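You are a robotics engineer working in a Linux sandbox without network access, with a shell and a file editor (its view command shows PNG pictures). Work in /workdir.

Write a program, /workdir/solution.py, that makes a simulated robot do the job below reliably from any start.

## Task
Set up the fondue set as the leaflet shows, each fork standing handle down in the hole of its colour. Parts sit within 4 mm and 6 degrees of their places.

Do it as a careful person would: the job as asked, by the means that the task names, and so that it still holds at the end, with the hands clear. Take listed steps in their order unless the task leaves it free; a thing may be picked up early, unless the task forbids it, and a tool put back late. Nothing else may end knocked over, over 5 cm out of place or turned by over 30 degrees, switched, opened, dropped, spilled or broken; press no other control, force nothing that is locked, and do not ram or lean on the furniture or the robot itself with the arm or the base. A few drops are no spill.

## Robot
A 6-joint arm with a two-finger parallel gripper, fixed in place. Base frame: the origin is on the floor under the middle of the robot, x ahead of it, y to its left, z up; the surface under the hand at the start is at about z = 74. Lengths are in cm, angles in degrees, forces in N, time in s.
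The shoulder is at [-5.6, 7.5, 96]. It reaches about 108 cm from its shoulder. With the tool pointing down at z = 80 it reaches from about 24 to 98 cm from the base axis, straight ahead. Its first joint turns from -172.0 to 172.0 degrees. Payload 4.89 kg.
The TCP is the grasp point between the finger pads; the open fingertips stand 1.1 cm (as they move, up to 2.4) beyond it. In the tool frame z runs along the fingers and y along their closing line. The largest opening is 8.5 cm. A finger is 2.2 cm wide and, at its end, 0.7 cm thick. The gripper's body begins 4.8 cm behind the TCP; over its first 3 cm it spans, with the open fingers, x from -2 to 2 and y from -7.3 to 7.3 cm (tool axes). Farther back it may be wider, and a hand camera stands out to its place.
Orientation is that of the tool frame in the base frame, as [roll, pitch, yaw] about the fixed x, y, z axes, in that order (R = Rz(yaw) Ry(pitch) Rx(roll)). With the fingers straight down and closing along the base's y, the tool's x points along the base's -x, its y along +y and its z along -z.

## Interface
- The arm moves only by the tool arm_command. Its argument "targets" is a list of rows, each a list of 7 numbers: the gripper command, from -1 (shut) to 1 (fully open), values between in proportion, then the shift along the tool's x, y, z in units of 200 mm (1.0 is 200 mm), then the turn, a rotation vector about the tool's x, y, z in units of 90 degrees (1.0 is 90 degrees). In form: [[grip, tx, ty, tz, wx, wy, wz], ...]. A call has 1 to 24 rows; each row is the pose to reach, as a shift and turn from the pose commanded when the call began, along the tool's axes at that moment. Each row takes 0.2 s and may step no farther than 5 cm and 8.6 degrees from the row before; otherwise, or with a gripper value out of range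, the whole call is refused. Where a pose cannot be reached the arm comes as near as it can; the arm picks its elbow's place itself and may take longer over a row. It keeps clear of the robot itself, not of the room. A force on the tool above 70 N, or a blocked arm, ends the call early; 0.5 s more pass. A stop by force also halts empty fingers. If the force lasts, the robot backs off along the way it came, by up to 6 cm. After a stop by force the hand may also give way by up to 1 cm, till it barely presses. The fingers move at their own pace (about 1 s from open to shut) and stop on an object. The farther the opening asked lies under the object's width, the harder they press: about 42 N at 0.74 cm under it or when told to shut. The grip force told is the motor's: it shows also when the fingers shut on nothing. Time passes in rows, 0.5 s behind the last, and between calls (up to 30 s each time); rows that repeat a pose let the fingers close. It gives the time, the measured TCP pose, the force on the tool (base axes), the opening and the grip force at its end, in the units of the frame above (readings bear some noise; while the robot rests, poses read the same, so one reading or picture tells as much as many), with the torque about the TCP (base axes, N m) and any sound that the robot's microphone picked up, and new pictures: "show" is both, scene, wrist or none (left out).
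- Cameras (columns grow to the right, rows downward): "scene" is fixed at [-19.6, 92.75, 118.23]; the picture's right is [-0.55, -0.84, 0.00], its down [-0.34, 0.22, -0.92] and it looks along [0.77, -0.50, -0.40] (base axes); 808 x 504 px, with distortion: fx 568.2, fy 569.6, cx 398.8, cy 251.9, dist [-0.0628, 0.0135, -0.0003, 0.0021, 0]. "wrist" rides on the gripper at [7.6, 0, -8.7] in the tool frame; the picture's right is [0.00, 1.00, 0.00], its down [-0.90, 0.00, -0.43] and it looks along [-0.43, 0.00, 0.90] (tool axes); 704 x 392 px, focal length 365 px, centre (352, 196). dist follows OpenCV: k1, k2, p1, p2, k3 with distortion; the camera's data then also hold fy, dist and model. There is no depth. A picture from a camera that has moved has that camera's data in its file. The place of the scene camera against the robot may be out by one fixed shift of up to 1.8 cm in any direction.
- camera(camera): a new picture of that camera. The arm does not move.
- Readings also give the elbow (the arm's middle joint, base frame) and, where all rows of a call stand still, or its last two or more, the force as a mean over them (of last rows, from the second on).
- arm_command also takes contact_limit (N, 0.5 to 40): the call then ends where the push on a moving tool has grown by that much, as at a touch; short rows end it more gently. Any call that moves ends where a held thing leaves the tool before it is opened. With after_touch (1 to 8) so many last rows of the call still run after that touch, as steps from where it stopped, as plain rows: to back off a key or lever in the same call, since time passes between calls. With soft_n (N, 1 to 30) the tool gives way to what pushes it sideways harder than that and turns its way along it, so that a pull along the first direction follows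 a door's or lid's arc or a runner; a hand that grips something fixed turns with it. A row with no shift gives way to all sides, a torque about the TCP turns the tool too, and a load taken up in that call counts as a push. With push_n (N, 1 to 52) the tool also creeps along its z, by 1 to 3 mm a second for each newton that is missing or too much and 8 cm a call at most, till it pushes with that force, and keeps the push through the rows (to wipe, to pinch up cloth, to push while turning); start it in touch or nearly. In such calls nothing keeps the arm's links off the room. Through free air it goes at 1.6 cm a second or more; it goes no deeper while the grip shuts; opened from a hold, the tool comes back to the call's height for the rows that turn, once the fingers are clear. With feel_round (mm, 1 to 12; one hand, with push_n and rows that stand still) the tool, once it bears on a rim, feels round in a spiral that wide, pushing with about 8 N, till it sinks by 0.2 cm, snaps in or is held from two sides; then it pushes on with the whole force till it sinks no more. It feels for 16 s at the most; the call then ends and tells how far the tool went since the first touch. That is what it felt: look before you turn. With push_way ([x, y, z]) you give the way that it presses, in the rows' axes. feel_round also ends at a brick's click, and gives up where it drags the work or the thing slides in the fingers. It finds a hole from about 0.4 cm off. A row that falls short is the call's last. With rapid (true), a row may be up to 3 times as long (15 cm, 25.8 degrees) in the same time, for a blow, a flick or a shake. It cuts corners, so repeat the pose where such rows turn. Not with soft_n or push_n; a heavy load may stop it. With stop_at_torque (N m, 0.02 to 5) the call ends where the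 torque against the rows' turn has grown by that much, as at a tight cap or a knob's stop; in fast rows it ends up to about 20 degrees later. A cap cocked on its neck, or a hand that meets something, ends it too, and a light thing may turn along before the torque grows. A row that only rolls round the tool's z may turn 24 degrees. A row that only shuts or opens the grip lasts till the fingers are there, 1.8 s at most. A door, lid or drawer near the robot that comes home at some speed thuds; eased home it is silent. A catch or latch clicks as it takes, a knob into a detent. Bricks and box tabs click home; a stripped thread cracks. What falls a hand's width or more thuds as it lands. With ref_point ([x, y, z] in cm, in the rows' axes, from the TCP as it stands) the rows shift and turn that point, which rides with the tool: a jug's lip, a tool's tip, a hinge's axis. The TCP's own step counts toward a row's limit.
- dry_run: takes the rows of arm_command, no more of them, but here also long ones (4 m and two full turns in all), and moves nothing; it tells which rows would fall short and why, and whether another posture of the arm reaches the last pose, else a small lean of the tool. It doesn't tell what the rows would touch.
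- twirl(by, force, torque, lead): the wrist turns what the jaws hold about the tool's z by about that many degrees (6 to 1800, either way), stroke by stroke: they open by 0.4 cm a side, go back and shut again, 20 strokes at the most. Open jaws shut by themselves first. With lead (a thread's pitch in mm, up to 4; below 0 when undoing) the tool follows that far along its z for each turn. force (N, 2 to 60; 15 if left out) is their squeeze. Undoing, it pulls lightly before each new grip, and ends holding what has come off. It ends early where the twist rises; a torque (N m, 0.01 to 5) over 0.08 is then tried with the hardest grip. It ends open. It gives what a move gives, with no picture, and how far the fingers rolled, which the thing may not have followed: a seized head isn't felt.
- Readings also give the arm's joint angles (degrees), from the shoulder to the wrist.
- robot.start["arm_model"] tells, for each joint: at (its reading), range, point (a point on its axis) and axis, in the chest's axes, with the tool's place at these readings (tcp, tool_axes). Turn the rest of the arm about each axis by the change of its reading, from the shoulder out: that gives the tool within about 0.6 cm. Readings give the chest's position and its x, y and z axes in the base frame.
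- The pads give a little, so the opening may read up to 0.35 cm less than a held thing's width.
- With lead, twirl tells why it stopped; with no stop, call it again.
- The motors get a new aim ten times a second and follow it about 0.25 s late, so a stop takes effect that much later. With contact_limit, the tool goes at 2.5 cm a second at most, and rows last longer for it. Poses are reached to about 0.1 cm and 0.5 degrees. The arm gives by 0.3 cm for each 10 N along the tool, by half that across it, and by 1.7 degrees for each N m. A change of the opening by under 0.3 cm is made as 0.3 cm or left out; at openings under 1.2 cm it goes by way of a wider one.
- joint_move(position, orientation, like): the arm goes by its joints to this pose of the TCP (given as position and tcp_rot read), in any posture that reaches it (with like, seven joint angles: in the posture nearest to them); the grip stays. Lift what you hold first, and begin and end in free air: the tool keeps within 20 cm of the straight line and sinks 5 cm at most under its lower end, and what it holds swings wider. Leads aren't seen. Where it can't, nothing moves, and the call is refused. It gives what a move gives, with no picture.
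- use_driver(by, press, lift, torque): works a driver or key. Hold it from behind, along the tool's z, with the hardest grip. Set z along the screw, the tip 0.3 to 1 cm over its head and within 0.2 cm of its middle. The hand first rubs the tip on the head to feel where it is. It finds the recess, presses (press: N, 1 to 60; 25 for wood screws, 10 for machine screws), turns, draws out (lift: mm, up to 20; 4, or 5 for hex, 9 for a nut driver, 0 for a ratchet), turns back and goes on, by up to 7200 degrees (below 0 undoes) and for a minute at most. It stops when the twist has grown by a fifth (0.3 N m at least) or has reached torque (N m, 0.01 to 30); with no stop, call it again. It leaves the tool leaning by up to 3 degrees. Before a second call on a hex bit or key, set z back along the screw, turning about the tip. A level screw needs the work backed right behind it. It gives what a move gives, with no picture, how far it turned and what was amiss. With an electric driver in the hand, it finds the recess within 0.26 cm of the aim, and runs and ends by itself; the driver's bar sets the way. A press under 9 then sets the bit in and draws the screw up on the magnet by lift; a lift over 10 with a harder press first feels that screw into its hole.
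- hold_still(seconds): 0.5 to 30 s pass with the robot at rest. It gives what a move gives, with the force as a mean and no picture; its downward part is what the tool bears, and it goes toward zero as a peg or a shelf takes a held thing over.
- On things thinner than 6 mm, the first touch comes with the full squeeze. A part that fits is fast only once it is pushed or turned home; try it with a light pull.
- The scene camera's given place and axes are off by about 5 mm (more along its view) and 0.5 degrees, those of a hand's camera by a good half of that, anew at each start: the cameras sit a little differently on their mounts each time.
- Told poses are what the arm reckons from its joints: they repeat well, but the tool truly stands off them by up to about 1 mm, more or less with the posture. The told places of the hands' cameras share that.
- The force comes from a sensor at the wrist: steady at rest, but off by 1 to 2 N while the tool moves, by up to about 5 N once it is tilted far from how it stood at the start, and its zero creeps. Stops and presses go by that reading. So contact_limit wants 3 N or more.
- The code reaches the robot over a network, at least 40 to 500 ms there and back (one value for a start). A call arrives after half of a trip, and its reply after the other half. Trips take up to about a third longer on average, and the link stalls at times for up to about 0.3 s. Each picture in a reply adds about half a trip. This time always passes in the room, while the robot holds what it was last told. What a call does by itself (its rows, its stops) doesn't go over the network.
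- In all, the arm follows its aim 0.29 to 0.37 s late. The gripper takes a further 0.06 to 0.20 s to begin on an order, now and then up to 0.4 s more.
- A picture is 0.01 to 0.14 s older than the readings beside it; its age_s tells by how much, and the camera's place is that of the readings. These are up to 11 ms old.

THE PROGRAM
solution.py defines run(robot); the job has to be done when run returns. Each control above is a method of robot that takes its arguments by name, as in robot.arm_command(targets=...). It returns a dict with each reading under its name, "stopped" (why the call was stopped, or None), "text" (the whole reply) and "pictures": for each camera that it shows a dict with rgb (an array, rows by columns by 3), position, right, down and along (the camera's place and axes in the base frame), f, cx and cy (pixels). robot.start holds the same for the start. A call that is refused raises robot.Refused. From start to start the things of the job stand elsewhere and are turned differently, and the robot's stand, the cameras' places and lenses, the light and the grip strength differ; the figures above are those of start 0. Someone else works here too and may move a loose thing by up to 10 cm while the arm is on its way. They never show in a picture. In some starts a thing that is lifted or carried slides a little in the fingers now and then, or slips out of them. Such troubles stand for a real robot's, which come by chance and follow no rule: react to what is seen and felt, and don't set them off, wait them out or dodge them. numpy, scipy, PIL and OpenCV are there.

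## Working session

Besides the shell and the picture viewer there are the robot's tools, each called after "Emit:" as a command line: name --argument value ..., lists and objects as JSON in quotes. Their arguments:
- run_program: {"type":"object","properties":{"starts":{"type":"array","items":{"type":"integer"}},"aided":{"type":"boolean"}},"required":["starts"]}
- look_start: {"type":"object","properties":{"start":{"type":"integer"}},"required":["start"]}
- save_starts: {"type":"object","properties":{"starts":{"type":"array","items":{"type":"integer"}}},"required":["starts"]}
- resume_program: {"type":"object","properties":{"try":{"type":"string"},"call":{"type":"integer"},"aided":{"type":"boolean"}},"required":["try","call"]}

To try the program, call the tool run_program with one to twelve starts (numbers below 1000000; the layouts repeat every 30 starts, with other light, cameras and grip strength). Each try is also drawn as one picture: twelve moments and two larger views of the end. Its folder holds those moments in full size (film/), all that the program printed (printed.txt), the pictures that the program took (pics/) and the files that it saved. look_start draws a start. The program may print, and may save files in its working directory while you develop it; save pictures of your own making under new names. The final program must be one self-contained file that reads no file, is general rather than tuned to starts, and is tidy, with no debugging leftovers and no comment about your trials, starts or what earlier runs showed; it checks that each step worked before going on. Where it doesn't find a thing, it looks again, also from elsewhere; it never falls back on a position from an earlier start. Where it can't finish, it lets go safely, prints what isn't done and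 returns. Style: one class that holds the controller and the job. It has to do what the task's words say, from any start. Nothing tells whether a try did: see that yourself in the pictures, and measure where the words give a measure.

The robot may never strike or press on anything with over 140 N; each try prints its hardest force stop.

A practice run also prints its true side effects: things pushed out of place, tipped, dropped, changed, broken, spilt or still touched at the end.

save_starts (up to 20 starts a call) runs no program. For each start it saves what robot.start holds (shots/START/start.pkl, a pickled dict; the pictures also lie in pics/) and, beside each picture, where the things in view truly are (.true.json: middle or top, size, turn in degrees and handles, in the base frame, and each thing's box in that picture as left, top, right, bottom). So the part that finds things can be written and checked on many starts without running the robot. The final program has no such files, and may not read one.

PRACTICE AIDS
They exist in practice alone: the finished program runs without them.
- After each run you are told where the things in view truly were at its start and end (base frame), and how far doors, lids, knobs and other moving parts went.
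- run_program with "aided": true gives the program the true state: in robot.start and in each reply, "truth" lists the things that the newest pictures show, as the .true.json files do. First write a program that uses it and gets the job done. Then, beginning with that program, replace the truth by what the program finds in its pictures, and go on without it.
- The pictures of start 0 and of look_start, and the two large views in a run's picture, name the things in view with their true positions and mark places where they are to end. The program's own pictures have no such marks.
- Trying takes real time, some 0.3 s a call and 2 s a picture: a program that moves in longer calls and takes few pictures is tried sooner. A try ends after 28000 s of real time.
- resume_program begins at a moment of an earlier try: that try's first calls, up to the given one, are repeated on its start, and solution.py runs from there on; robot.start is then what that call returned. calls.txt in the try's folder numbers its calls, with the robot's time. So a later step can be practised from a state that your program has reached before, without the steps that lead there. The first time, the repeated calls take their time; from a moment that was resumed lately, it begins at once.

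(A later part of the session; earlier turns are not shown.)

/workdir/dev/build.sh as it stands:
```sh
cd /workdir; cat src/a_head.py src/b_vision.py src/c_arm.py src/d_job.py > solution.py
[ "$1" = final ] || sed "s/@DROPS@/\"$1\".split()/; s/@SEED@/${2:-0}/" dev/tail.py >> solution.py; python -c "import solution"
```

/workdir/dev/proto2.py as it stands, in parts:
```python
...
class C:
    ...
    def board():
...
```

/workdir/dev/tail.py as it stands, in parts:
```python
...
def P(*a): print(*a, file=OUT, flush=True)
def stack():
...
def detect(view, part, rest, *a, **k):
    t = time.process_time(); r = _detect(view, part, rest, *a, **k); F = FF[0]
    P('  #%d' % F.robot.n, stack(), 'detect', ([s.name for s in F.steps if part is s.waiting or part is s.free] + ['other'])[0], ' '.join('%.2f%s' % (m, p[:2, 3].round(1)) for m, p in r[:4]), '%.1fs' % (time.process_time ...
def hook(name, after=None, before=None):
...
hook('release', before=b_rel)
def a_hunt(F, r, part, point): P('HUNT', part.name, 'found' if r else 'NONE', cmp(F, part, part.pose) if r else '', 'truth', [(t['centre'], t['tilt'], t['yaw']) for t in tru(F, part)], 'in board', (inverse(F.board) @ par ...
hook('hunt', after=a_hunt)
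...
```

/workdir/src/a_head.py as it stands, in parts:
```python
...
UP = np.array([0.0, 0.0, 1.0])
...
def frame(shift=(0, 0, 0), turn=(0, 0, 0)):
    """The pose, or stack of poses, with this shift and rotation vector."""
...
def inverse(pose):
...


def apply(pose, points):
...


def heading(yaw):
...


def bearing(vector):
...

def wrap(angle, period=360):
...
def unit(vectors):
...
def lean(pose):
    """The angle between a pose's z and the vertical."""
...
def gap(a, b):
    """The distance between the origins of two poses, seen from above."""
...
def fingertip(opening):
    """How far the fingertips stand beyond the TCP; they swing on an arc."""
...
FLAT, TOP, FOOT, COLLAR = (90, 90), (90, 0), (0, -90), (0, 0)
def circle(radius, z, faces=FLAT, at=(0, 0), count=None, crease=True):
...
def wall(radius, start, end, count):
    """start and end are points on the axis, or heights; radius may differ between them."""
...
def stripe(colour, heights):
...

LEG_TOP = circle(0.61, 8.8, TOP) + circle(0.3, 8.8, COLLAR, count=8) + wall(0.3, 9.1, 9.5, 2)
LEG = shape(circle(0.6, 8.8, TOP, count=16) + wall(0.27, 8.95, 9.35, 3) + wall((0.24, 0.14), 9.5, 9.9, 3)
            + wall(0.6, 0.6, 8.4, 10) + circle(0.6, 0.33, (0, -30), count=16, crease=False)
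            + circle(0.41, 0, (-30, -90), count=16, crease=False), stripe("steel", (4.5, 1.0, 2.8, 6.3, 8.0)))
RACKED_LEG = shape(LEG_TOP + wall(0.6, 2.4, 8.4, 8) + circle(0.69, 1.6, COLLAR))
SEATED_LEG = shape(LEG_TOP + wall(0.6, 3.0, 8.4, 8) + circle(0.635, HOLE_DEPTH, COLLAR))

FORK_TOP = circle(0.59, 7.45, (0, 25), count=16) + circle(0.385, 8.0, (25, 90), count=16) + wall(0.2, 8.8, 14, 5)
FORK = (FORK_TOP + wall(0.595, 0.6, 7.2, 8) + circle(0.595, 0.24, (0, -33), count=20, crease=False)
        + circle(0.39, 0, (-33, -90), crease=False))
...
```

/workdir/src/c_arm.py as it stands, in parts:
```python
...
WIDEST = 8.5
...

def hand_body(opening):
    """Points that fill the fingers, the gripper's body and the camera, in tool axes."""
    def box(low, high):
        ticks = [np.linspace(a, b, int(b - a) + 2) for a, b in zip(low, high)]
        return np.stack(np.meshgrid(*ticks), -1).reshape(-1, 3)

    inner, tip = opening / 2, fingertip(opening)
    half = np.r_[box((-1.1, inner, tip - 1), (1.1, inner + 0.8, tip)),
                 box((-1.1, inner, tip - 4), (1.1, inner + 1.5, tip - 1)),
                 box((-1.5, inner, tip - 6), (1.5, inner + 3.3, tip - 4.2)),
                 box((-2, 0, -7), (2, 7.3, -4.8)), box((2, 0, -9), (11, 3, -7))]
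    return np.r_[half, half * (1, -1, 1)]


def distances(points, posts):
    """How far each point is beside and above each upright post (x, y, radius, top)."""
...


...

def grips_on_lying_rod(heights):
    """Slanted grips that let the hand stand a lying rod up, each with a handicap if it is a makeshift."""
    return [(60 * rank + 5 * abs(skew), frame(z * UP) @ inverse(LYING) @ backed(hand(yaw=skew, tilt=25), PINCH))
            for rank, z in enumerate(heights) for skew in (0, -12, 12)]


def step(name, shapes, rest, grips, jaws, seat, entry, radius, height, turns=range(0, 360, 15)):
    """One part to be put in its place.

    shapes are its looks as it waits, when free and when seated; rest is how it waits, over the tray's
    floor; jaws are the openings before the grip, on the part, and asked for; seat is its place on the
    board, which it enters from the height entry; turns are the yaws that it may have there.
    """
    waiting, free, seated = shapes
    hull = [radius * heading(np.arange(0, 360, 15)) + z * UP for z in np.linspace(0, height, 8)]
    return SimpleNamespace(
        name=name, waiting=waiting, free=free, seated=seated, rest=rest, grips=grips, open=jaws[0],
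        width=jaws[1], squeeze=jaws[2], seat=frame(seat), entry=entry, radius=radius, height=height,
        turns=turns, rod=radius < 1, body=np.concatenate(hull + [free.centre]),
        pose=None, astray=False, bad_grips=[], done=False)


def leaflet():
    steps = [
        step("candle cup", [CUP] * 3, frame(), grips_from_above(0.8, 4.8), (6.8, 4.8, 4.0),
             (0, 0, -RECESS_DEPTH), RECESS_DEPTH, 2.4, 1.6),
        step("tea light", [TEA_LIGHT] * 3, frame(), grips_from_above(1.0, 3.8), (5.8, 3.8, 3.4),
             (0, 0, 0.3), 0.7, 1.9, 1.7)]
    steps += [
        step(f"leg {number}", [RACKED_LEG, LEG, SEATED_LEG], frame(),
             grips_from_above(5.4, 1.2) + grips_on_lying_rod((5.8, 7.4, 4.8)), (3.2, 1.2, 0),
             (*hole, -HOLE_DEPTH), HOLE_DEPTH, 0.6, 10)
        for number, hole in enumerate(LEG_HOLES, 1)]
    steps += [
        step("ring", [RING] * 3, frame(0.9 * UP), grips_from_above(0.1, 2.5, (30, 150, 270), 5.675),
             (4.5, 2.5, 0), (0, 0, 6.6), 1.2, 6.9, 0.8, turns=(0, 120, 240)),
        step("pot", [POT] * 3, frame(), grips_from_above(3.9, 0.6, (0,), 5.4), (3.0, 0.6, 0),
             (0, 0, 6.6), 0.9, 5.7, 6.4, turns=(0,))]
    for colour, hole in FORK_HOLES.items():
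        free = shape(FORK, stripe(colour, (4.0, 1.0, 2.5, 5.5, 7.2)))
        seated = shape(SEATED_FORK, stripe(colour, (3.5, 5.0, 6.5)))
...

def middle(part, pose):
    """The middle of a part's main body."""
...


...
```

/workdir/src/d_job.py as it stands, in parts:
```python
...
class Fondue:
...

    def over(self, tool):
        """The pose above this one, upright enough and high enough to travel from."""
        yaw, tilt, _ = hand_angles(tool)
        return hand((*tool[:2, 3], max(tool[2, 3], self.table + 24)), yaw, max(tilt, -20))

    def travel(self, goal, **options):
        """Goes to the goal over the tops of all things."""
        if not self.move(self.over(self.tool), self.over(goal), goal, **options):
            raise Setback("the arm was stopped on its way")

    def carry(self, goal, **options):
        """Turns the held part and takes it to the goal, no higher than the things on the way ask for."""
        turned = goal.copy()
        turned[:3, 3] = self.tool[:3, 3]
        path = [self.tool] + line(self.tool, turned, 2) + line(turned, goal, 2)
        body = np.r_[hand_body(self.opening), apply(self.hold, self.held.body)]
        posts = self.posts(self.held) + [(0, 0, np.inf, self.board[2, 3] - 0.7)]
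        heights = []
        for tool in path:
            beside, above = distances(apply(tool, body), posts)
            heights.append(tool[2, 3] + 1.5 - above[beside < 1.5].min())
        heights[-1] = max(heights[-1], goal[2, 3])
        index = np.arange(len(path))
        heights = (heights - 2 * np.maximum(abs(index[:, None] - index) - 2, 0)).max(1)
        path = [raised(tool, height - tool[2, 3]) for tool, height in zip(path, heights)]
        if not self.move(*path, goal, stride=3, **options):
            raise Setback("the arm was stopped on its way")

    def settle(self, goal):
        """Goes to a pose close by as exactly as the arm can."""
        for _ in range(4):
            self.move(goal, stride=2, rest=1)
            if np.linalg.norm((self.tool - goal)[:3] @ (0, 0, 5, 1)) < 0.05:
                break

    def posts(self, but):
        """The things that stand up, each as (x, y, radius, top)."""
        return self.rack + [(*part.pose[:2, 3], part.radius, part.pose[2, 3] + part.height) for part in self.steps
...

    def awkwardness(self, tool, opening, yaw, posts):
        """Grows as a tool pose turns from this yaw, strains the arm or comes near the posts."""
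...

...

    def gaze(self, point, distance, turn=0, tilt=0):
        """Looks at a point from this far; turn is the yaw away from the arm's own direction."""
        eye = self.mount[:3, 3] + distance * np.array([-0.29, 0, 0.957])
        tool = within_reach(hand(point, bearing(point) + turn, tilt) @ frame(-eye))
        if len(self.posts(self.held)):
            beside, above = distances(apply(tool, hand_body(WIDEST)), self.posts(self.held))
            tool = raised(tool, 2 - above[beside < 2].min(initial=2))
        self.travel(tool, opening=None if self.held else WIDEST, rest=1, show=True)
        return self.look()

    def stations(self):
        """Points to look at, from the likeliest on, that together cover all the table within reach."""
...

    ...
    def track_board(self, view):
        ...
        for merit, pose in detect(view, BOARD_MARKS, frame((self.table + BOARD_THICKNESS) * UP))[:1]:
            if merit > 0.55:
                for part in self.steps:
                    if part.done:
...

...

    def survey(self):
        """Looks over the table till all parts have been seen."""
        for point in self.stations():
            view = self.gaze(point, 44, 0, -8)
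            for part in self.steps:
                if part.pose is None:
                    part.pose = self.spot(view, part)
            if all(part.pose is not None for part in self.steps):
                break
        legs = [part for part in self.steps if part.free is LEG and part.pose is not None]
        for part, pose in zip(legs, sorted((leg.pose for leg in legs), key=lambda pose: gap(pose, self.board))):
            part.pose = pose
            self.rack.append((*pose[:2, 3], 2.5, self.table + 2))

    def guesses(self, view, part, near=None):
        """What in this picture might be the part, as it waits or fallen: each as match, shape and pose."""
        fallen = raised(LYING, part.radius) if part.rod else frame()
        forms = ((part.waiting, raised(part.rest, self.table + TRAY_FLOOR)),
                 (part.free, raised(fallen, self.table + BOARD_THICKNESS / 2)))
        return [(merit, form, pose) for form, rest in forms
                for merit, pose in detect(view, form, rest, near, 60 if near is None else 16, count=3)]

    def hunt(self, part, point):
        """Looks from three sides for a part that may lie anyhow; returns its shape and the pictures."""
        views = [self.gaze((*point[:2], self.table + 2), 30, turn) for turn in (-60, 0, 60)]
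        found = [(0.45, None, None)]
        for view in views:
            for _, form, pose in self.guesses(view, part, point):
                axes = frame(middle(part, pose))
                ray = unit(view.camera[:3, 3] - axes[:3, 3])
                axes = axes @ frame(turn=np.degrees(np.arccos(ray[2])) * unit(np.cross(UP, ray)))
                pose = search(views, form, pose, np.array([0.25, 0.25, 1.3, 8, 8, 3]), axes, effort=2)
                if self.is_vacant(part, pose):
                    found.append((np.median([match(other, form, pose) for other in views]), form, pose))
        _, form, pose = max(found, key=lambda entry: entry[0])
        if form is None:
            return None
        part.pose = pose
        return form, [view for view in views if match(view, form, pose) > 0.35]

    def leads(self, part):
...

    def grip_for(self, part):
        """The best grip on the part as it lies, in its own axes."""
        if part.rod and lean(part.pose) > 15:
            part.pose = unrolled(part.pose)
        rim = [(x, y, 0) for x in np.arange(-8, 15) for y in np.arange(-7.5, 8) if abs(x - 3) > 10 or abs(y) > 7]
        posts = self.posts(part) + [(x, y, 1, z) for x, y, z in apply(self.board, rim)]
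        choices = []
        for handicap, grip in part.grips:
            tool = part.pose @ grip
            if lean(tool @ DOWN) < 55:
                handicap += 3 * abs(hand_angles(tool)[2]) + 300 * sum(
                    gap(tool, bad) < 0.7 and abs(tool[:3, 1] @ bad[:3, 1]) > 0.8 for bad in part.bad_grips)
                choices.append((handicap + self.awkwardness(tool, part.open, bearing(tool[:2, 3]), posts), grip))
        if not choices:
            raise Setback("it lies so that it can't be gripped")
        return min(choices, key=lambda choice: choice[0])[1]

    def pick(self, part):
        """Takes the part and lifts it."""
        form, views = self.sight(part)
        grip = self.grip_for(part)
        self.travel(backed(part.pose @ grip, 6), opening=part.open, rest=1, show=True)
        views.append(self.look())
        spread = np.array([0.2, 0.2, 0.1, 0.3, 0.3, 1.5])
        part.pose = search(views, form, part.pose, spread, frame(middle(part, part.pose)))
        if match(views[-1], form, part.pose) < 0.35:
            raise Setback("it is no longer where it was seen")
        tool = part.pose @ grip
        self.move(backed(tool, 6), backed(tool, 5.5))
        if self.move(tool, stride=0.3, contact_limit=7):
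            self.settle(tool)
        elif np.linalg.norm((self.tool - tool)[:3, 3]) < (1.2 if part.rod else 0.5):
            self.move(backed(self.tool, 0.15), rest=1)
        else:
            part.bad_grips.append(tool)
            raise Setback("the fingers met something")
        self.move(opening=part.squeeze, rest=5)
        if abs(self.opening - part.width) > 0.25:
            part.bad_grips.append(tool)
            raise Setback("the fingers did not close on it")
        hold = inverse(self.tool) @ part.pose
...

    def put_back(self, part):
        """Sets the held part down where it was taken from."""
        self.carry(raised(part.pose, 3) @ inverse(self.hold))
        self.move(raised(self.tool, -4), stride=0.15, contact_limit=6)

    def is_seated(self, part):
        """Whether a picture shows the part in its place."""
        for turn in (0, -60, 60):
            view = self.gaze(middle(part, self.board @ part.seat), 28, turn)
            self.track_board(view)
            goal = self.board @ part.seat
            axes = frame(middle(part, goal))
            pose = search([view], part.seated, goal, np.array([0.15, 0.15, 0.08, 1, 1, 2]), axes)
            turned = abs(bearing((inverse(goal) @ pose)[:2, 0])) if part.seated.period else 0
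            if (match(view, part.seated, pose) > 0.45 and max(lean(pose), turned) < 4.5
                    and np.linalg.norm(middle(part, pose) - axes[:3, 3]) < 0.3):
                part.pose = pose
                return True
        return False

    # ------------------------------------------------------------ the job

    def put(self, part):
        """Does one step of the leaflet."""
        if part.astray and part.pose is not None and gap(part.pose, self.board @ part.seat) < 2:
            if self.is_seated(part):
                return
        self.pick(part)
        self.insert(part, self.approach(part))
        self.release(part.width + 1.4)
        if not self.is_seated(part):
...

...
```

```bash
cd /workdir && python - <<'E'
s=open('src/a_head.py').read()
i=s.index('LEG_TOP = '); j=s.index('FORK_TOP')
s=s[:i]+'''LEG_TOP = circle(0.61, 8.8, TOP) + circle(0.3, 8.8, COLLAR, count=8) + wall(0.3, 9.1, 9.5, 2)
RACKED_LEG = shape(LEG_TOP + wall(0.6, 2.4, 8.4, 8) + circle(0.69, 1.6, COLLAR))
SEATED_LEG = shape(LEG_TOP + wall(0.6, 3.0, 8.4, 8) + circle(0.635, HOLE_DEPTH, COLLAR))
HELD_LEG = shape(LEG_TOP + wall(0.6, 0.5, 8.4, 10) + circle(0.6, 0.2, (0, -40), count=20, crease=False))
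FALLEN_LEG = shape(circle(0.6, 8.8, TOP, count=16) + wall(0.27, 8.95, 9.35, 3) + wall((0.24, 0.14), 9.5, 9.9, 3)
                   + wall(0.6, 0.6, 8.4, 10) + circle(0.6, 0.33, (0, -30), count=16, crease=False)
                   + circle(0.41, 0, (-30, -90), count=16, crease=False), stripe("steel", (4.5, 1.0, 2.8, 6.3, 8.0)))

'''+s[j:]
open('src/a_head.py','w').write(s)

s=open('src/b_vision.py').read()
s+='''

def triangulate(views, view, part, pose, centre, rod):
    """From a guess that fits one picture, the poses that fit all pictures best; a rod is tried both ways round."""
    ray = unit(view.camera[:3, 3] - centre)
    across = unit(np.cross(ray, pose[:3, 2 if rod else 0]))
    axes = frame(centre)
    axes[:3, :3] = np.c_[np.cross(across, ray), across, ray]
    spread = np.array([0.5, 0.12, 1.2, 0.1, 14, 1.5] if rod else [0.2, 0.2, 1.2, 9, 9, 3])
    return [search(views, part, nudge(pose, np.r_[0, 0, 0, flip * UP], axes), spread, axes, effort=3)
            for flip in ((0, 180) if rod else (0,))]
'''
open('src/b_vision.py','w').write(s)

s=open('src/c_arm.py').read()
i=s.index('def hand_body'); j=s.index('def distances')
s=s[:i]+'''def hand_body(opening):
    """Points that fill the fingers, the gripper's body and the camera, in tool axes."""
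    def box(low, high):
        ticks = [np.linspace(a, b, int((b - a) / 1.5) + 2) for a, b in zip(low, high)]
        return np.stack(np.meshgrid(*ticks), -1).reshape(-1, 3)

    inner, tip = opening / 2, fingertip(opening)
    half = np.r_[box((-1.1, inner, tip - 1), (1.1, inner + 0.8, tip)),
                 box((-1.1, inner, tip - 4), (1.1, inner + 1.5, tip - 1)),
                 box((-1.5, inner, tip - 6), (1.5, inner + 3.3, tip - 4.2)),
                 box((-2, 0, -9), (2, 7.3, -4.8)), box((-3.5, 0, -20), (3.5, 4, -9)), box((2, 0, -9), (11, 3, -7))]
    return np.r_[half, half * (1, -1, 1)]


'''+s[j:]
i=s.index('def grips_on_lying_rod'); j=s.index('def middle')
s=s[:i]+'''def grips_on_lying_rod(heights):
    """Slanted grips that let the hand stand a lying rod up, then grips that serve just to move it."""
    def grip(z, yaw, tilt):
        return frame(z * UP) @ inverse(LYING) @ backed(hand(yaw=yaw, tilt=tilt), PINCH)

    return ([(60 * rank + 5 * abs(skew), grip(z, skew, 25)) for rank, z in enumerate(heights) for skew in (0, -12, 12)]
            + [(400 + 10 * abs(z - 5), grip(z, yaw, tilt)) for z in (2, 3.5, 5, 6.5)
               for yaw, tilt in ((0, 0), (0, -20), (180, 0), (180, 20))])


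def step(name, looks, rest, grips, jaws, seat, entry, radius, height, turns=range(0, 360, 15)):
    """One part to be put in its place.

    looks are its shapes as it waits, when fallen, in the hand and when seated; rest is how it waits,
    over the tray's floor; grips are tool poses in its axes, each with a handicap; jaws are the openings
    before the grip, on the part, and asked for; seat is its place on the board, which it enters from
    the height entry; turns are the yaws that it may have there.
    """
    waiting, fallen, held, seated = looks
    hull = [radius * heading(np.arange(0, 360, 30)) + z * UP for z in np.linspace(0, height, int(height / 2) + 2)]
    return SimpleNamespace(
        name=name, waiting=waiting, fallen=fallen, held=shape(held.table), seated=seated, rest=rest, grips=grips,
        open=jaws[0], width=jaws[1], squeeze=jaws[2], seat=frame(seat), entry=entry, radius=radius, height=height,
        turns=turns, rod=radius < 1, body=np.concatenate(hull + [fallen.centre[fallen.side != 0]]),
        pose=None, homes=[], tried=[], astray=False, done=False)


def leaflet():
    steps = [
        step("candle cup", [CUP] * 4, frame(), grips_from_above(0.8, 4.8), (6.8, 4.8, 4.0),
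             (0, 0, -RECESS_DEPTH), RECESS_DEPTH, 2.4, 1.6),
        step("tea light", [TEA_LIGHT] * 4, frame(), grips_from_above(1.0, 3.8), (5.8, 3.8, 3.4),
             (0, 0, 0.3), 0.7, 1.9, 1.7)]
    steps += [
        step(f"leg {number}", [RACKED_LEG, FALLEN_LEG, HELD_LEG, SEATED_LEG], frame(),
             grips_from_above(5.4, 1.2) + grips_on_lying_rod((5.8, 7.4, 4.8)), (3.2, 1.2, 0),
             (*hole, -HOLE_DEPTH), HOLE_DEPTH, 0.6, 10)
        for number, hole in enumerate(LEG_HOLES, 1)]
    steps += [
        step("ring", [RING] * 4, frame(0.9 * UP), grips_from_above(0.1, 2.5, (30, 150, 270), 5.675),
             (4.5, 2.5, 0), (0, 0, 6.6), 1.2, 6.9, 0.8, turns=(0, 120, 240)),
        step("pot", [POT] * 4, frame(), grips_from_above(3.9, 0.6, (0,), 5.4), (3.0, 0.6, 0),
             (0, 0, 6.6), 0.9, 5.7, 6.4, turns=(0,))]
    for colour, hole in FORK_HOLES.items():
        free = shape(FORK, stripe(colour, (4.0, 1.0, 2.5, 5.5, 7.2)))
        seated = shape(SEATED_FORK, stripe(colour, (3.5, 5.0, 6.5)))
        steps.append(step(f"{colour} fork", [free, free, free, seated], raised(LYING, 1.6),
                          grips_on_lying_rod((5.8, 4.8)), (2.8, 1.15, 0),
                          (*hole, -HOLE_DEPTH), HOLE_DEPTH, 0.6, 19.2, turns=range(-60, 65, 5)))
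    return steps


'''+s[j:]
open('src/c_arm.py','w').write(s)

s=open('src/d_job.py').read()
def sub(a,b,new):
    global s
    i=s.index('    def '+a+'('); j=s.index('    def '+b+'(') if not b.startswith('#') else s.index('    # '+'-'*60+' '+b[1:])
    s=s[:i]+new+s[j:]
sub('over','settle','''    def over(self, tool):
        """The pose above this one, upright enough and high enough to travel from."""
        yaw, tilt, _ = hand_angles(tool)
        return hand((*tool[:2, 3], max(tool[2, 3], self.table + 24)), yaw, np.clip(tilt, -20, 10))

    def travel(self, goal, **options):
        """Goes to the goal over the tops of all things."""
        overs = [within_reach(self.over(tool)) for tool in (self.tool, goal)]
        if not self.move(*overs, goal, **options):
            raise Setback("the arm was stopped on its way")

    def carry(self, goal, **options):
        """Takes the held part to the goal, with the hand upright and 3 cm over the things on the way."""
        here, there = self.tool[:3, 3], goal[:3, 3]
        (yaw, tilt, _), (new_yaw, new_tilt, _) = hand_angles(self.tool), hand_angles(goal)
        tilt = min(tilt, new_tilt, key=abs)
        path = [self.tool]
        for corner in (hand(here, yaw, tilt), hand(here, new_yaw, tilt), hand(there, new_yaw, tilt), goal):
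            path += line(path[-1], corner, 2)
        body = np.r_[hand_body(self.opening), apply(self.hold, self.held.body)]
        posts = self.posts(self.held) + [(0, 0, np.inf, self.board[2, 3])]
        heights = []
        for tool in path:
            beside, above = distances(apply(tool, body), posts)
            heights.append(tool[2, 3] + 3 - above[beside < 1.5].min())
        heights[-1] = max(heights[-1], goal[2, 3])
        index = np.arange(len(path))
        heights = (heights - 2 * np.maximum(abs(index[:, None] - index) - 2, 0)).max(1)
        path = [raised(tool, height - tool[2, 3]) for tool, height in zip(path, heights)]
        if not self.move(*path, goal, stride=3, **options):
            raise Setback("the arm was stopped on its way")

''')
sub('awkwardness','#looking','''    def trouble(self, tool, opening, posts):
        """0 for a tool pose that is in reach and has room; about 200 where it begins to be neither."""
        body = np.concatenate([apply(backed(tool, back), hand_body(opening)) for back in (0, 3, 6)])
        room = np.maximum(*distances(body, posts)).min(initial=1.5)
        return 130 * (1.5 - room) + 1000 * max(0, -room) + 130 * max(strain(tool), strain(backed(tool, 3)))

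''')
sub('gaze','stations','''    def gaze(self, point, distance, turn=0, tilt=0):
        """Looks at a point from this far; turn is the yaw away from the arm's own direction."""
        eye = self.mount[:3, 3] + distance * np.array([-0.29, 0, 0.957])
        tool = within_reach(hand(point, bearing(point) + turn, tilt) @ frame(-eye))
        beside, above = distances(apply(tool, hand_body(WIDEST)), self.posts())
        tool = within_reach(raised(tool, 2.5 - above[beside < 4].min(initial=2.5)))
        self.travel(tool, opening=None if self.held else WIDEST, rest=1, show=True)
        return self.look()

''')
s=s.replace('''    def posts(self, but):
        """The things that stand up, each as (x, y, radius, top)."""''','''    def posts(self, but=None):
        """The things that stand up, each as (x, y, radius, top)."""''')
s=s.replace('''            if merit > 0.55:
                for part in self.steps:''','''            if merit > 0.6:
                for part in self.steps:''')
sub('survey','#taking and placing','''    def survey(self):
        """Looks over the table till all parts have been seen, and notes where each could be set down again."""
        for point in self.stations():
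            view = self.gaze(point, 44, 0, -8)
            for part in self.steps:
                if part.pose is None:
                    part.pose = self.spot(view, part)
            if all(part.pose is not None for part in self.steps):
                break
        seen = [part for part in self.steps if part.pose is not None]
        legs = [part for part in seen if part.waiting is RACKED_LEG]
        for leg, pose in zip(legs, sorted((leg.pose for leg in legs), key=lambda pose: gap(pose, self.board))):
            leg.pose = pose
            self.rack.append((*pose[:2, 3], 2, self.table + 2))
        for part in seen:
            part.homes = [part.pose]
        vacated = [part.pose[:3, 3] for part in seen if part.waiting in (CUP, TEA_LIGHT)]
        for leg in legs if vacated else []:
            spot = np.mean(vacated, 0) + leg.radius * UP
            leg.homes += [frame(spot, (bearing(spot) + turn) * UP) @ LYING @ frame(-5 * UP) for turn in (0, -35, 35)]

    def guesses(self, view, part, near=None, radius=60):
        """What in this picture might be the part, as it waits or fallen: match, shape and pose, best first."""
        fallen = raised(LYING, part.radius) if part.rod else frame()
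        forms = ((part.waiting, raised(part.rest, self.table + TRAY_FLOOR)),
                 (part.fallen, raised(fallen, self.table + BOARD_THICKNESS / 2)))
        found = [(merit, form, pose) for form, rest in forms for merit, pose in detect(view, form, rest, near, radius)]
        return sorted(found, key=lambda guess: -guess[0])

    def leads(self, part):
        """Points where the part may be: whatever looks like it near its last place, then anywhere."""
        looks = [(point, 44, 0, None) for point in self.stations()]
        if part.pose is not None:
            point = np.r_[middle(part, part.pose)[:2], self.table]
            looks = [(point, 34, turn, point) for turn in (-45, 45)] + looks
        for point, distance, turn, near in looks:
            view = self.gaze(point, distance, turn, -8)
            guesses = self.guesses(view, part, near, 60 if near is None else 22)
            points = [middle(part, pose) for merit, _, pose in guesses if merit > 0.42 and self.is_vacant(part, pose)]
            yield from points[:3]

    def hunt(self, part, point):
        """Looks from three sides for a part that may lie anyhow; returns its shape and the pictures."""
        views = [self.gaze(point, 21 + part.radius, turn, 12) for turn in (-75, 0, 75)]
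        found = []
        for view in views:
            for _, form, guess in self.guesses(view, part, point, 7)[:3]:
                for pose in triangulate(views, view, form, guess, middle(part, guess), lean(guess) > 45):
                    if self.is_vacant(part, pose) and apply(pose, part.body)[:, 2].min() > self.table - 0.5:
                        merits = sorted(match(other, form, pose) for other in views)
                        found.append((np.average(merits, weights=(1, 2, 1)), form, pose))
        merit, form, pose = max(found, key=lambda entry: entry[0], default=(0, None, None))
        if merit < 0.5:
            return None
        part.pose = pose
        return form, [view for view in views if match(view, form, pose) > 0.35]

    def sight(self, part):
        """Finds the part from close by; returns its shape and the pictures that show it."""
        if part.pose is not None and not part.astray:
            point = middle(part, part.pose)
            view = self.gaze(point, 22 + part.radius, -45)
            pose = self.spot(view, part, point)
            if pose is not None:
                part.pose = pose
                return part.waiting, [view]
        part.astray, visited = True, []
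        for point in self.leads(part):
            if len(visited) < 12 and all(np.linalg.norm(point - other) > 4 for other in visited):
                visited.append(point)
                found = self.hunt(part, point)
                if found:
                    return found
        raise Setback("it is not to be seen")

''')
sub('grip_for','release','''    def grip_for(self, part):
        """The best grip on the part as it lies, in its own axes; grips that were tried there count less."""
        if part.rod and lean(part.pose) > 15:
            part.pose = unrolled(part.pose)
        rim = [(x, y, 0) for x in np.arange(-8, 15) for y in np.arange(-7.5, 8) if abs(x - 3) > 10 or abs(y) > 7]
        posts = self.posts(part) + [(x, y, 1, z) for x, y, z in apply(self.board, rim)]
        choices = []
        for handicap, grip in part.grips:
            tool = part.pose @ grip
            trouble = self.trouble(tool, part.open, posts) if lean(tool @ DOWN) < 55 else np.inf
            if trouble < 500:
                yaw, _, roll = hand_angles(tool)
                repeats = sum(gap(tool, old) < 0.7 and abs(tool[:3, 1] @ old[:3, 1]) > 0.8 for old in part.tried)
                cost = handicap + trouble + 300 * repeats + abs(wrap(yaw - bearing(tool[:2, 3]))) + 3 * abs(roll)
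                choices.append((cost, grip))
        if not choices:
            raise Setback("it lies so that it can't be gripped")
        return min(choices, key=lambda choice: choice[0])[1]

    def pick(self, part):
        """Takes the part and lifts it."""
        form, views = self.sight(part)
        grip = self.grip_for(part)
        part.tried.append(part.pose @ grip)
        self.travel(within_reach(backed(part.pose @ grip, 6)), opening=part.open, rest=1, show=True)
        views.append(self.look())
        spread = np.array([0.2, 0.2, 0.1, 0.3, 0.3, 1.5])
        part.pose = search(views, form, part.pose, spread, frame(middle(part, part.pose)))
        if edge_match(views[-1], form, part.pose)[0] < 0.3:
            raise Setback("it is no longer where it was seen")
        tool = part.pose @ grip
        self.move(backed(tool, 5.5 if lean(part.pose) < 45 else 3), stride=2)
        if self.move(tool, stride=0.3, contact_limit=7):
            self.settle(tool)
        elif np.linalg.norm((self.tool - tool)[:3, 3]) < (1.2 if part.rod else 0.5):
            self.move(backed(self.tool, 0.15), rest=1)
        else:
            raise Setback("the fingers met something")
        self.move(opening=part.squeeze, rest=5)
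        if abs(self.opening - part.width) > 0.25:
            raise Setback("the fingers did not close on it")
        hold = inverse(self.tool) @ part.pose
        pinch = apply(hold @ grip, PINCH * UP)[0]
        square = np.degrees(np.cross(hold[:3, 2], unit(hold[:3, 2] * (1, 0, 1))))
        self.held, self.hold = part, frame(pinch * (1, 0, 1), square) @ frame(-pinch) @ hold
        self.move(raised(self.tool, 4), stride=1)
        if self.hold[2, 2] > -0.2:
            raise Setback("it can't be stood up in this grip")

    def gauge(self, view, felt=False):
        """Brings the part's pose in the hand up to date; felt tells that a touch has given its height."""
        part = self.held
        axes = frame(apply(view.tool, PINCH * UP)[0], hand_angles(view.tool)[0] * UP)
        twist = 0.1 if part.rod else 1.5
        firm = np.array([0.08, 0.03, 0.02 if felt else 0.08, 0.3, 0.7, twist])
        slid = np.array([0.3, 0.03, 0.02 if felt else 0.6, 0.3, 2, twist])
        poses = [search([view], part.held, view.tool @ self.hold, firm, axes),
                 search([view], part.held, view.tool @ self.hold, slid, axes, effort=4)]
        merits = [match(view, part.held, pose) - doubt for pose, doubt in zip(poses, (0, 0.05))]
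        if max(merits) > 0.25:
            self.hold = inverse(view.tool) @ poses[np.argmax(merits)]

    def seat_for(self, part):
        """The part's place on the board, turned as suits the hand."""
        slanted = lean(self.hold @ DOWN) > 45
        yaw = bearing(self.board[:2, 0 if slanted else 1])

        def cost(seat):
            tool = self.aim(seat, 0)
            return abs(wrap(hand_angles(tool)[0] - yaw)) + self.trouble(tool, part.open, self.posts(part))

        return min((part.seat @ frame(turn=turn * UP) for turn in part.turns), key=cost)

    def aim(self, seat, height):
        """The tool pose that holds the part this high over its seat."""
        return raised(self.board @ seat, height) @ inverse(self.hold)

    def approach(self, part, felt):
        """Carries the part to where the camera sees it and the board just ahead; returns its seat."""
        for _ in range(3):
            seat, before = self.seat_for(part), self.board
            tool = self.aim(seat, part.entry + 3)
            self.carry(within_reach(frame(tool[:3, 2] * (-8, -8, 0)) @ tool), rest=1, show=True)
            view = self.look()
            self.gauge(view, felt)
            if not self.track_board(view):
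                self.find_board()
            elif gap(before, self.board) < 1:
                return seat
        raise Setback("the board does not stay in its place")

    def is_down(self, part, seat):
        """Whether the held part has sunk into its seat."""
        if not part.rod:
            self.gauge(self.look())
        return (self.tool @ self.hold)[2, 3] - (self.board @ seat)[2, 3] < (0.9 if part.rod else 0.3)

    def insert(self, part):
        """Lowers the part into its seat by touch; after a miss it looks again and feels round."""
        for attempt in range(4):
            seat = self.approach(part, felt=attempt > 0 and part.rod)
            self.move(self.aim(seat, part.entry + 3), stride=2)
            self.settle(self.aim(seat, part.entry + 0.8))
            self.move(raised(self.tool, -part.entry - 2), stride=0.15, contact_limit=7, show=not part.rod)
            if attempt and not self.is_down(part, seat):
                self.move(rest=3, push_n=8, push_way=(-UP @ self.tool[:3, :3]).tolist(), feel_round=4)
            if self.is_down(part, seat):
                return
            pose = self.tool @ self.hold
            if part.rod:
                self.hold = inverse(self.tool) @ raised(pose, self.board[2, 3] - pose[2, 3])
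            self.move(raised(self.tool, 3), stride=1)
        raise Setback("it does not go into its place")

''')
sub('put_back','#the job','''    def put_back(self, part):
        """Sets the held part down where it, or another part, stood at first."""
        tools = [home @ inverse(self.hold) for home in part.homes or [part.pose]]
        tool = min(tools, key=lambda tool: 5 * lean(tool @ DOWN) + self.trouble(tool, part.open, self.posts(part)))
        self.carry(raised(tool, 3))
        self.move(raised(tool, -1), stride=0.15, contact_limit=6)

    def is_seated(self, part):
        """Whether two pictures from different sides show the part in its place."""
        views = []
        for turn in (-50, 50, 0, -95):
            views.append(self.gaze(middle(part, self.board @ part.seat), 26, turn))
            self.track_board(views[-1])
            if len(views) > 1:
                goal = self.board @ part.seat
                axes = frame(middle(part, goal))
                pose = search(views, part.seated, goal, np.array([0.15, 0.15, 0.1, 1, 1, 2]), axes)
                turned = abs(bearing((inverse(goal) @ pose)[:2, 0])) if part.seated.period else 0
                if (sum(match(view, part.seated, pose) > 0.42 for view in views) > 1 and max(lean(pose), turned) < 4.5
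                        and np.linalg.norm(middle(part, pose) - axes[:3, 3]) < 0.33):
                    part.pose = pose
                    return True
        return False

''')
s=s.replace('''        if part.astray and part.pose is not None and gap(part.pose, self.board @ part.seat) < 2:
            if self.is_seated(part):
                return
        self.pick(part)
        self.insert(part, self.approach(part))
''','''        if part.astray:
            self.find_board()
            if part.pose is not None and gap(part.pose, self.board @ part.seat) < 2 and self.is_seated(part):
                return
        self.pick(part)
        self.insert(part)
''')
s=s.replace("if part.waiting in (CUP, TEA_LIGHT)]","if part.waiting is CUP or part.waiting is TEA_LIGHT]")
open('src/d_job.py','w').write(s)
s=open('dev/tail.py').read()
s=s.replace("part is s.free]","part is s.fallen]")
s=s.replace("def a_hunt(F, r, part, point): P('HUNT', part.name,","def a_hunt(F, r, part, point): P('HUNT #%d' % F.robot.n, point, np.array([match(v, r[0], part.pose) for v in r[1]]) if r else '', part.name,")
open('dev/tail.py','w').write(s)
E
sh dev/build.sh; cat > dev/show.sh <<'E'
# compact trace
grep -vE 'hunt  m|guesses detect|track_board BOARD|STOP insert stopped|survey|calibrate|spot detect|find_board>track' runs/$1/out.txt | sed 's/pick>sight>//; s/insert>approach>//; s/  */ /g' | cut -c1-${2:-200}
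E
```

```text
(no output)
```

Emit:
run_program --starts '[6,8]' --aided true

```text
start 6: the program ran to its end; ended at 589 s after 129 calls; force stops 0; side effects: none; picture: runs/012_start6/film.png
truly, at the start (base frame, cm): fondue board middle [62.6, 47.4, 75.4], turned -31.0 degrees; stand leg middle [33.9, 71.2, 79.4], turned -48.0 degrees; stand leg middle [37.9, 66.7, 79.4], turned -48.0 degrees; stand leg middle [41.9, 62.3, 79.4], turned -48.0 degrees; candle cup middle [28.6, 65.2, 75.2], turned -48.0 degrees; tea light middle [35.2, 57.7, 75.2], turned -48.0 degrees; pot ring middle [45.3, 73.4, 75.7], turned -48.0 degrees; fondue pot middle [85.3, 29.2, 77.6], turned -42.0 degrees; red fondue fork middle [74.8, 17.8, 76.0], turned 140.0 degrees; yellow fondue fork middle [77.5, 20.8, 76.0], turned 140.0 degrees; blue fondue fork middle [72.2, 14.8, 76.0], turned 140.0 degrees; burner tray middle [39.4, 68.1, 75.0], turned -48.0 degrees
truly, at the end (base frame, cm): fondue board middle [62.6, 47.4, 75.4], turned -31.0 degrees; stand leg middle [33.9, 71.2, 79.4], turned -48.0 degrees; stand leg middle [37.9, 66.7, 79.4], turned -48.0 degrees; stand leg middle [41.9, 62.3, 79.4], turned -48.0 degrees; candle cup middle [28.6, 65.2, 75.2], turned -48.0 degrees; tea light middle [35.2, 57.7, 75.2], turned -48.0 degrees; pot ring middle [45.3, 73.4, 75.7], turned -48.0 degrees; fondue pot middle [85.3, 29.2, 77.6], turned -42.0 degrees; red fondue fork middle [74.8, 17.8, 76.0], turned 140.0 degrees; yellow fondue fork middle [77.5, 20.8, 76.0], turned 140.0 degrees; blue fondue fork middle [72.2, 14.8, 76.0], turned 140.0 degrees
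candle cup: the arm was stopped on its way
candle cup: the arm was stopped on its way
candle cup: the arm was stopped on its way
candle cup: the arm was stopped on its way
candle cup: the arm was stopped on its way
candle cup: the arm was stopped on its way
Not done: candle cup, tea light, leg 1, leg 2, leg 3, ring, pot, blue fork, yellow fork, red fork

start 8: the program ran to its end; ended at 557 s after 207 calls; force stops 0; side effects: none; picture: runs/012_start8/film.png
truly, at the start (base frame, cm): fondue board middle [55.6, 47.0, 75.4], turned -16.0 degrees; stand leg middle [24.5, 72.3, 79.4], turned -39.0 degrees; stand leg middle [29.2, 68.6, 79.4], turned -39.0 degrees; stand leg middle [33.9, 64.8, 79.4], turned -39.0 degrees; candle cup middle [20.3, 65.5, 75.2], turned -39.0 degrees; tea light middle [28.1, 59.2, 75.2], turned -39.0 degrees; pot ring middle [35.5, 76.4, 75.7], turned -39.0 degrees; fondue pot middle [83.1, 28.8, 77.6], turned -48.0 degrees; red fondue fork middle [71.4, 18.6, 76.0], turned 134.0 degrees; yellow fondue fork middle [74.4, 21.3, 76.0], turned 134.0 degrees; blue fondue fork middle [68.4, 16.0, 76.0], turned 134.0 degrees; burner tray middle [30.5, 70.1, 75.0], turned -39.0 degrees
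truly, at the end (base frame, cm): fondue board middle [55.6, 47.0, 75.4], turned -16.0 degrees; stand leg middle [56.8, 43.6, 79.6], turned -25.0 degrees; stand leg middle [54.3, 53.4, 79.6], turned -55.0 degrees; stand leg middle [47.1, 46.4, 79.6], turned -70.0 degrees; candle cup middle [52.8, 47.7, 77.0], turned -40.0 degrees; tea light middle [52.8, 47.7, 77.9], turned -25.0 degrees; pot ring middle [52.7, 47.9, 83.8], turned -16.0 degrees; fondue pot middle [50.4, 48.5, 86.6], turned -16.0 degrees; red fondue fork middle [62.7, 39.7, 84.2], turned 154.0 degrees; yellow fondue fork middle [64.1, 44.6, 84.2], turned 144.0 degrees; blue fondue fork middle [65.5, 49.3, 84.2], turned 139.0 degrees; pot tray middle [77.8, 24.2, 75.1], turned -48.0 degrees; fondue set leaflet middle [77.5, 72.9, 87.3], turned -49.0 degrees
The fondue set is set up.
```

```bash
cd /workdir && sh dev/show.sh 012_start6 | head -100
```

```text
CAL [60. 48.91 76.72] -31.26088571929126 [ 7.65 -0.08 -8.55] [(array([60.03, 48.95, 75.4 ]), -31.0)]
== candle cup t 49.0 # 11
HUNT #20 [28.25 65.24 74.92] candle cup NONE truth [([28.6, 65.2, 75.2], 0, -48.0)] in board 
 #27 STOP leads>gaze>travel REACH [ 12.59 35.94 107.87] F [-0.8, 0.4, 0.3] op 8.53
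SETBACK candle cup #27 leads>gaze>travel the arm was stopped on its way
== candle cup t 126.3 # 29
HUNT #35 [35.6 57.13 75.01] candle cup NONE truth [([28.6, 65.2, 75.2], 0, -48.0)] in board 
HUNT #41 [28.28 65.25 74.95] candle cup NONE truth [([28.6, 65.2, 75.2], 0, -48.0)] in board 
 #48 STOP leads>gaze>travel REACH [ 12.58 35.81 107.81] F [-0.7, -0.1, 0.2] op 8.53
SETBACK candle cup #48 leads>gaze>travel the arm was stopped on its way
== candle cup t 222.7 # 50
HUNT #56 [35.71 57.3 75.11] candle cup NONE truth [([28.6, 65.2, 75.2], 0, -48.0)] in board 
HUNT #62 [28.32 65.26 74.85] candle cup NONE truth [([28.6, 65.2, 75.2], 0, -48.0)] in board 
 #69 STOP leads>gaze>travel REACH [ 12.46 35.92 107.89] F [-0.4, -0.1, 0.2] op 8.53
SETBACK candle cup #69 leads>gaze>travel the arm was stopped on its way
== candle cup t 322.9 # 71
HUNT #80 [28.29 65.26 74.94] candle cup NONE truth [([28.6, 65.2, 75.2], 0, -48.0)] in board 
 #87 STOP leads>gaze>travel REACH [ 12.68 35.85 107.85] F [-0.6, 0.2, -0.3] op 8.53
SETBACK candle cup #87 leads>gaze>travel the arm was stopped on its way
== candle cup t 406.2 # 89
HUNT #98 [28.31 65.23 74.91] candle cup NONE truth [([28.6, 65.2, 75.2], 0, -48.0)] in board 
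 #105 STOP leads>gaze>travel REACH [ 12.33 36.03 107.76] F [-0.3, 0.0, -0.1] op 8.53
SETBACK candle cup #105 leads>gaze>travel the arm was stopped on its way
== candle cup t 488.5 # 107
HUNT #113 [35.4 57.18 76.13] candle cup NONE truth [([28.6, 65.2, 75.2], 0, -48.0)] in board 
HUNT #117 [28.41 65.24 74.79] candle cup NONE truth [([28.6, 65.2, 75.2], 0, -48.0)] in board 
 #126 STOP leads>gaze>travel REACH [ 12.29 36.04 107.84] F [-0.6, 0.2, -0.5] op 8.53
SETBACK candle cup #126 leads>gaze>travel the arm was stopped on its way
END t 588.4 calls 129 cpu 88.802213609
```

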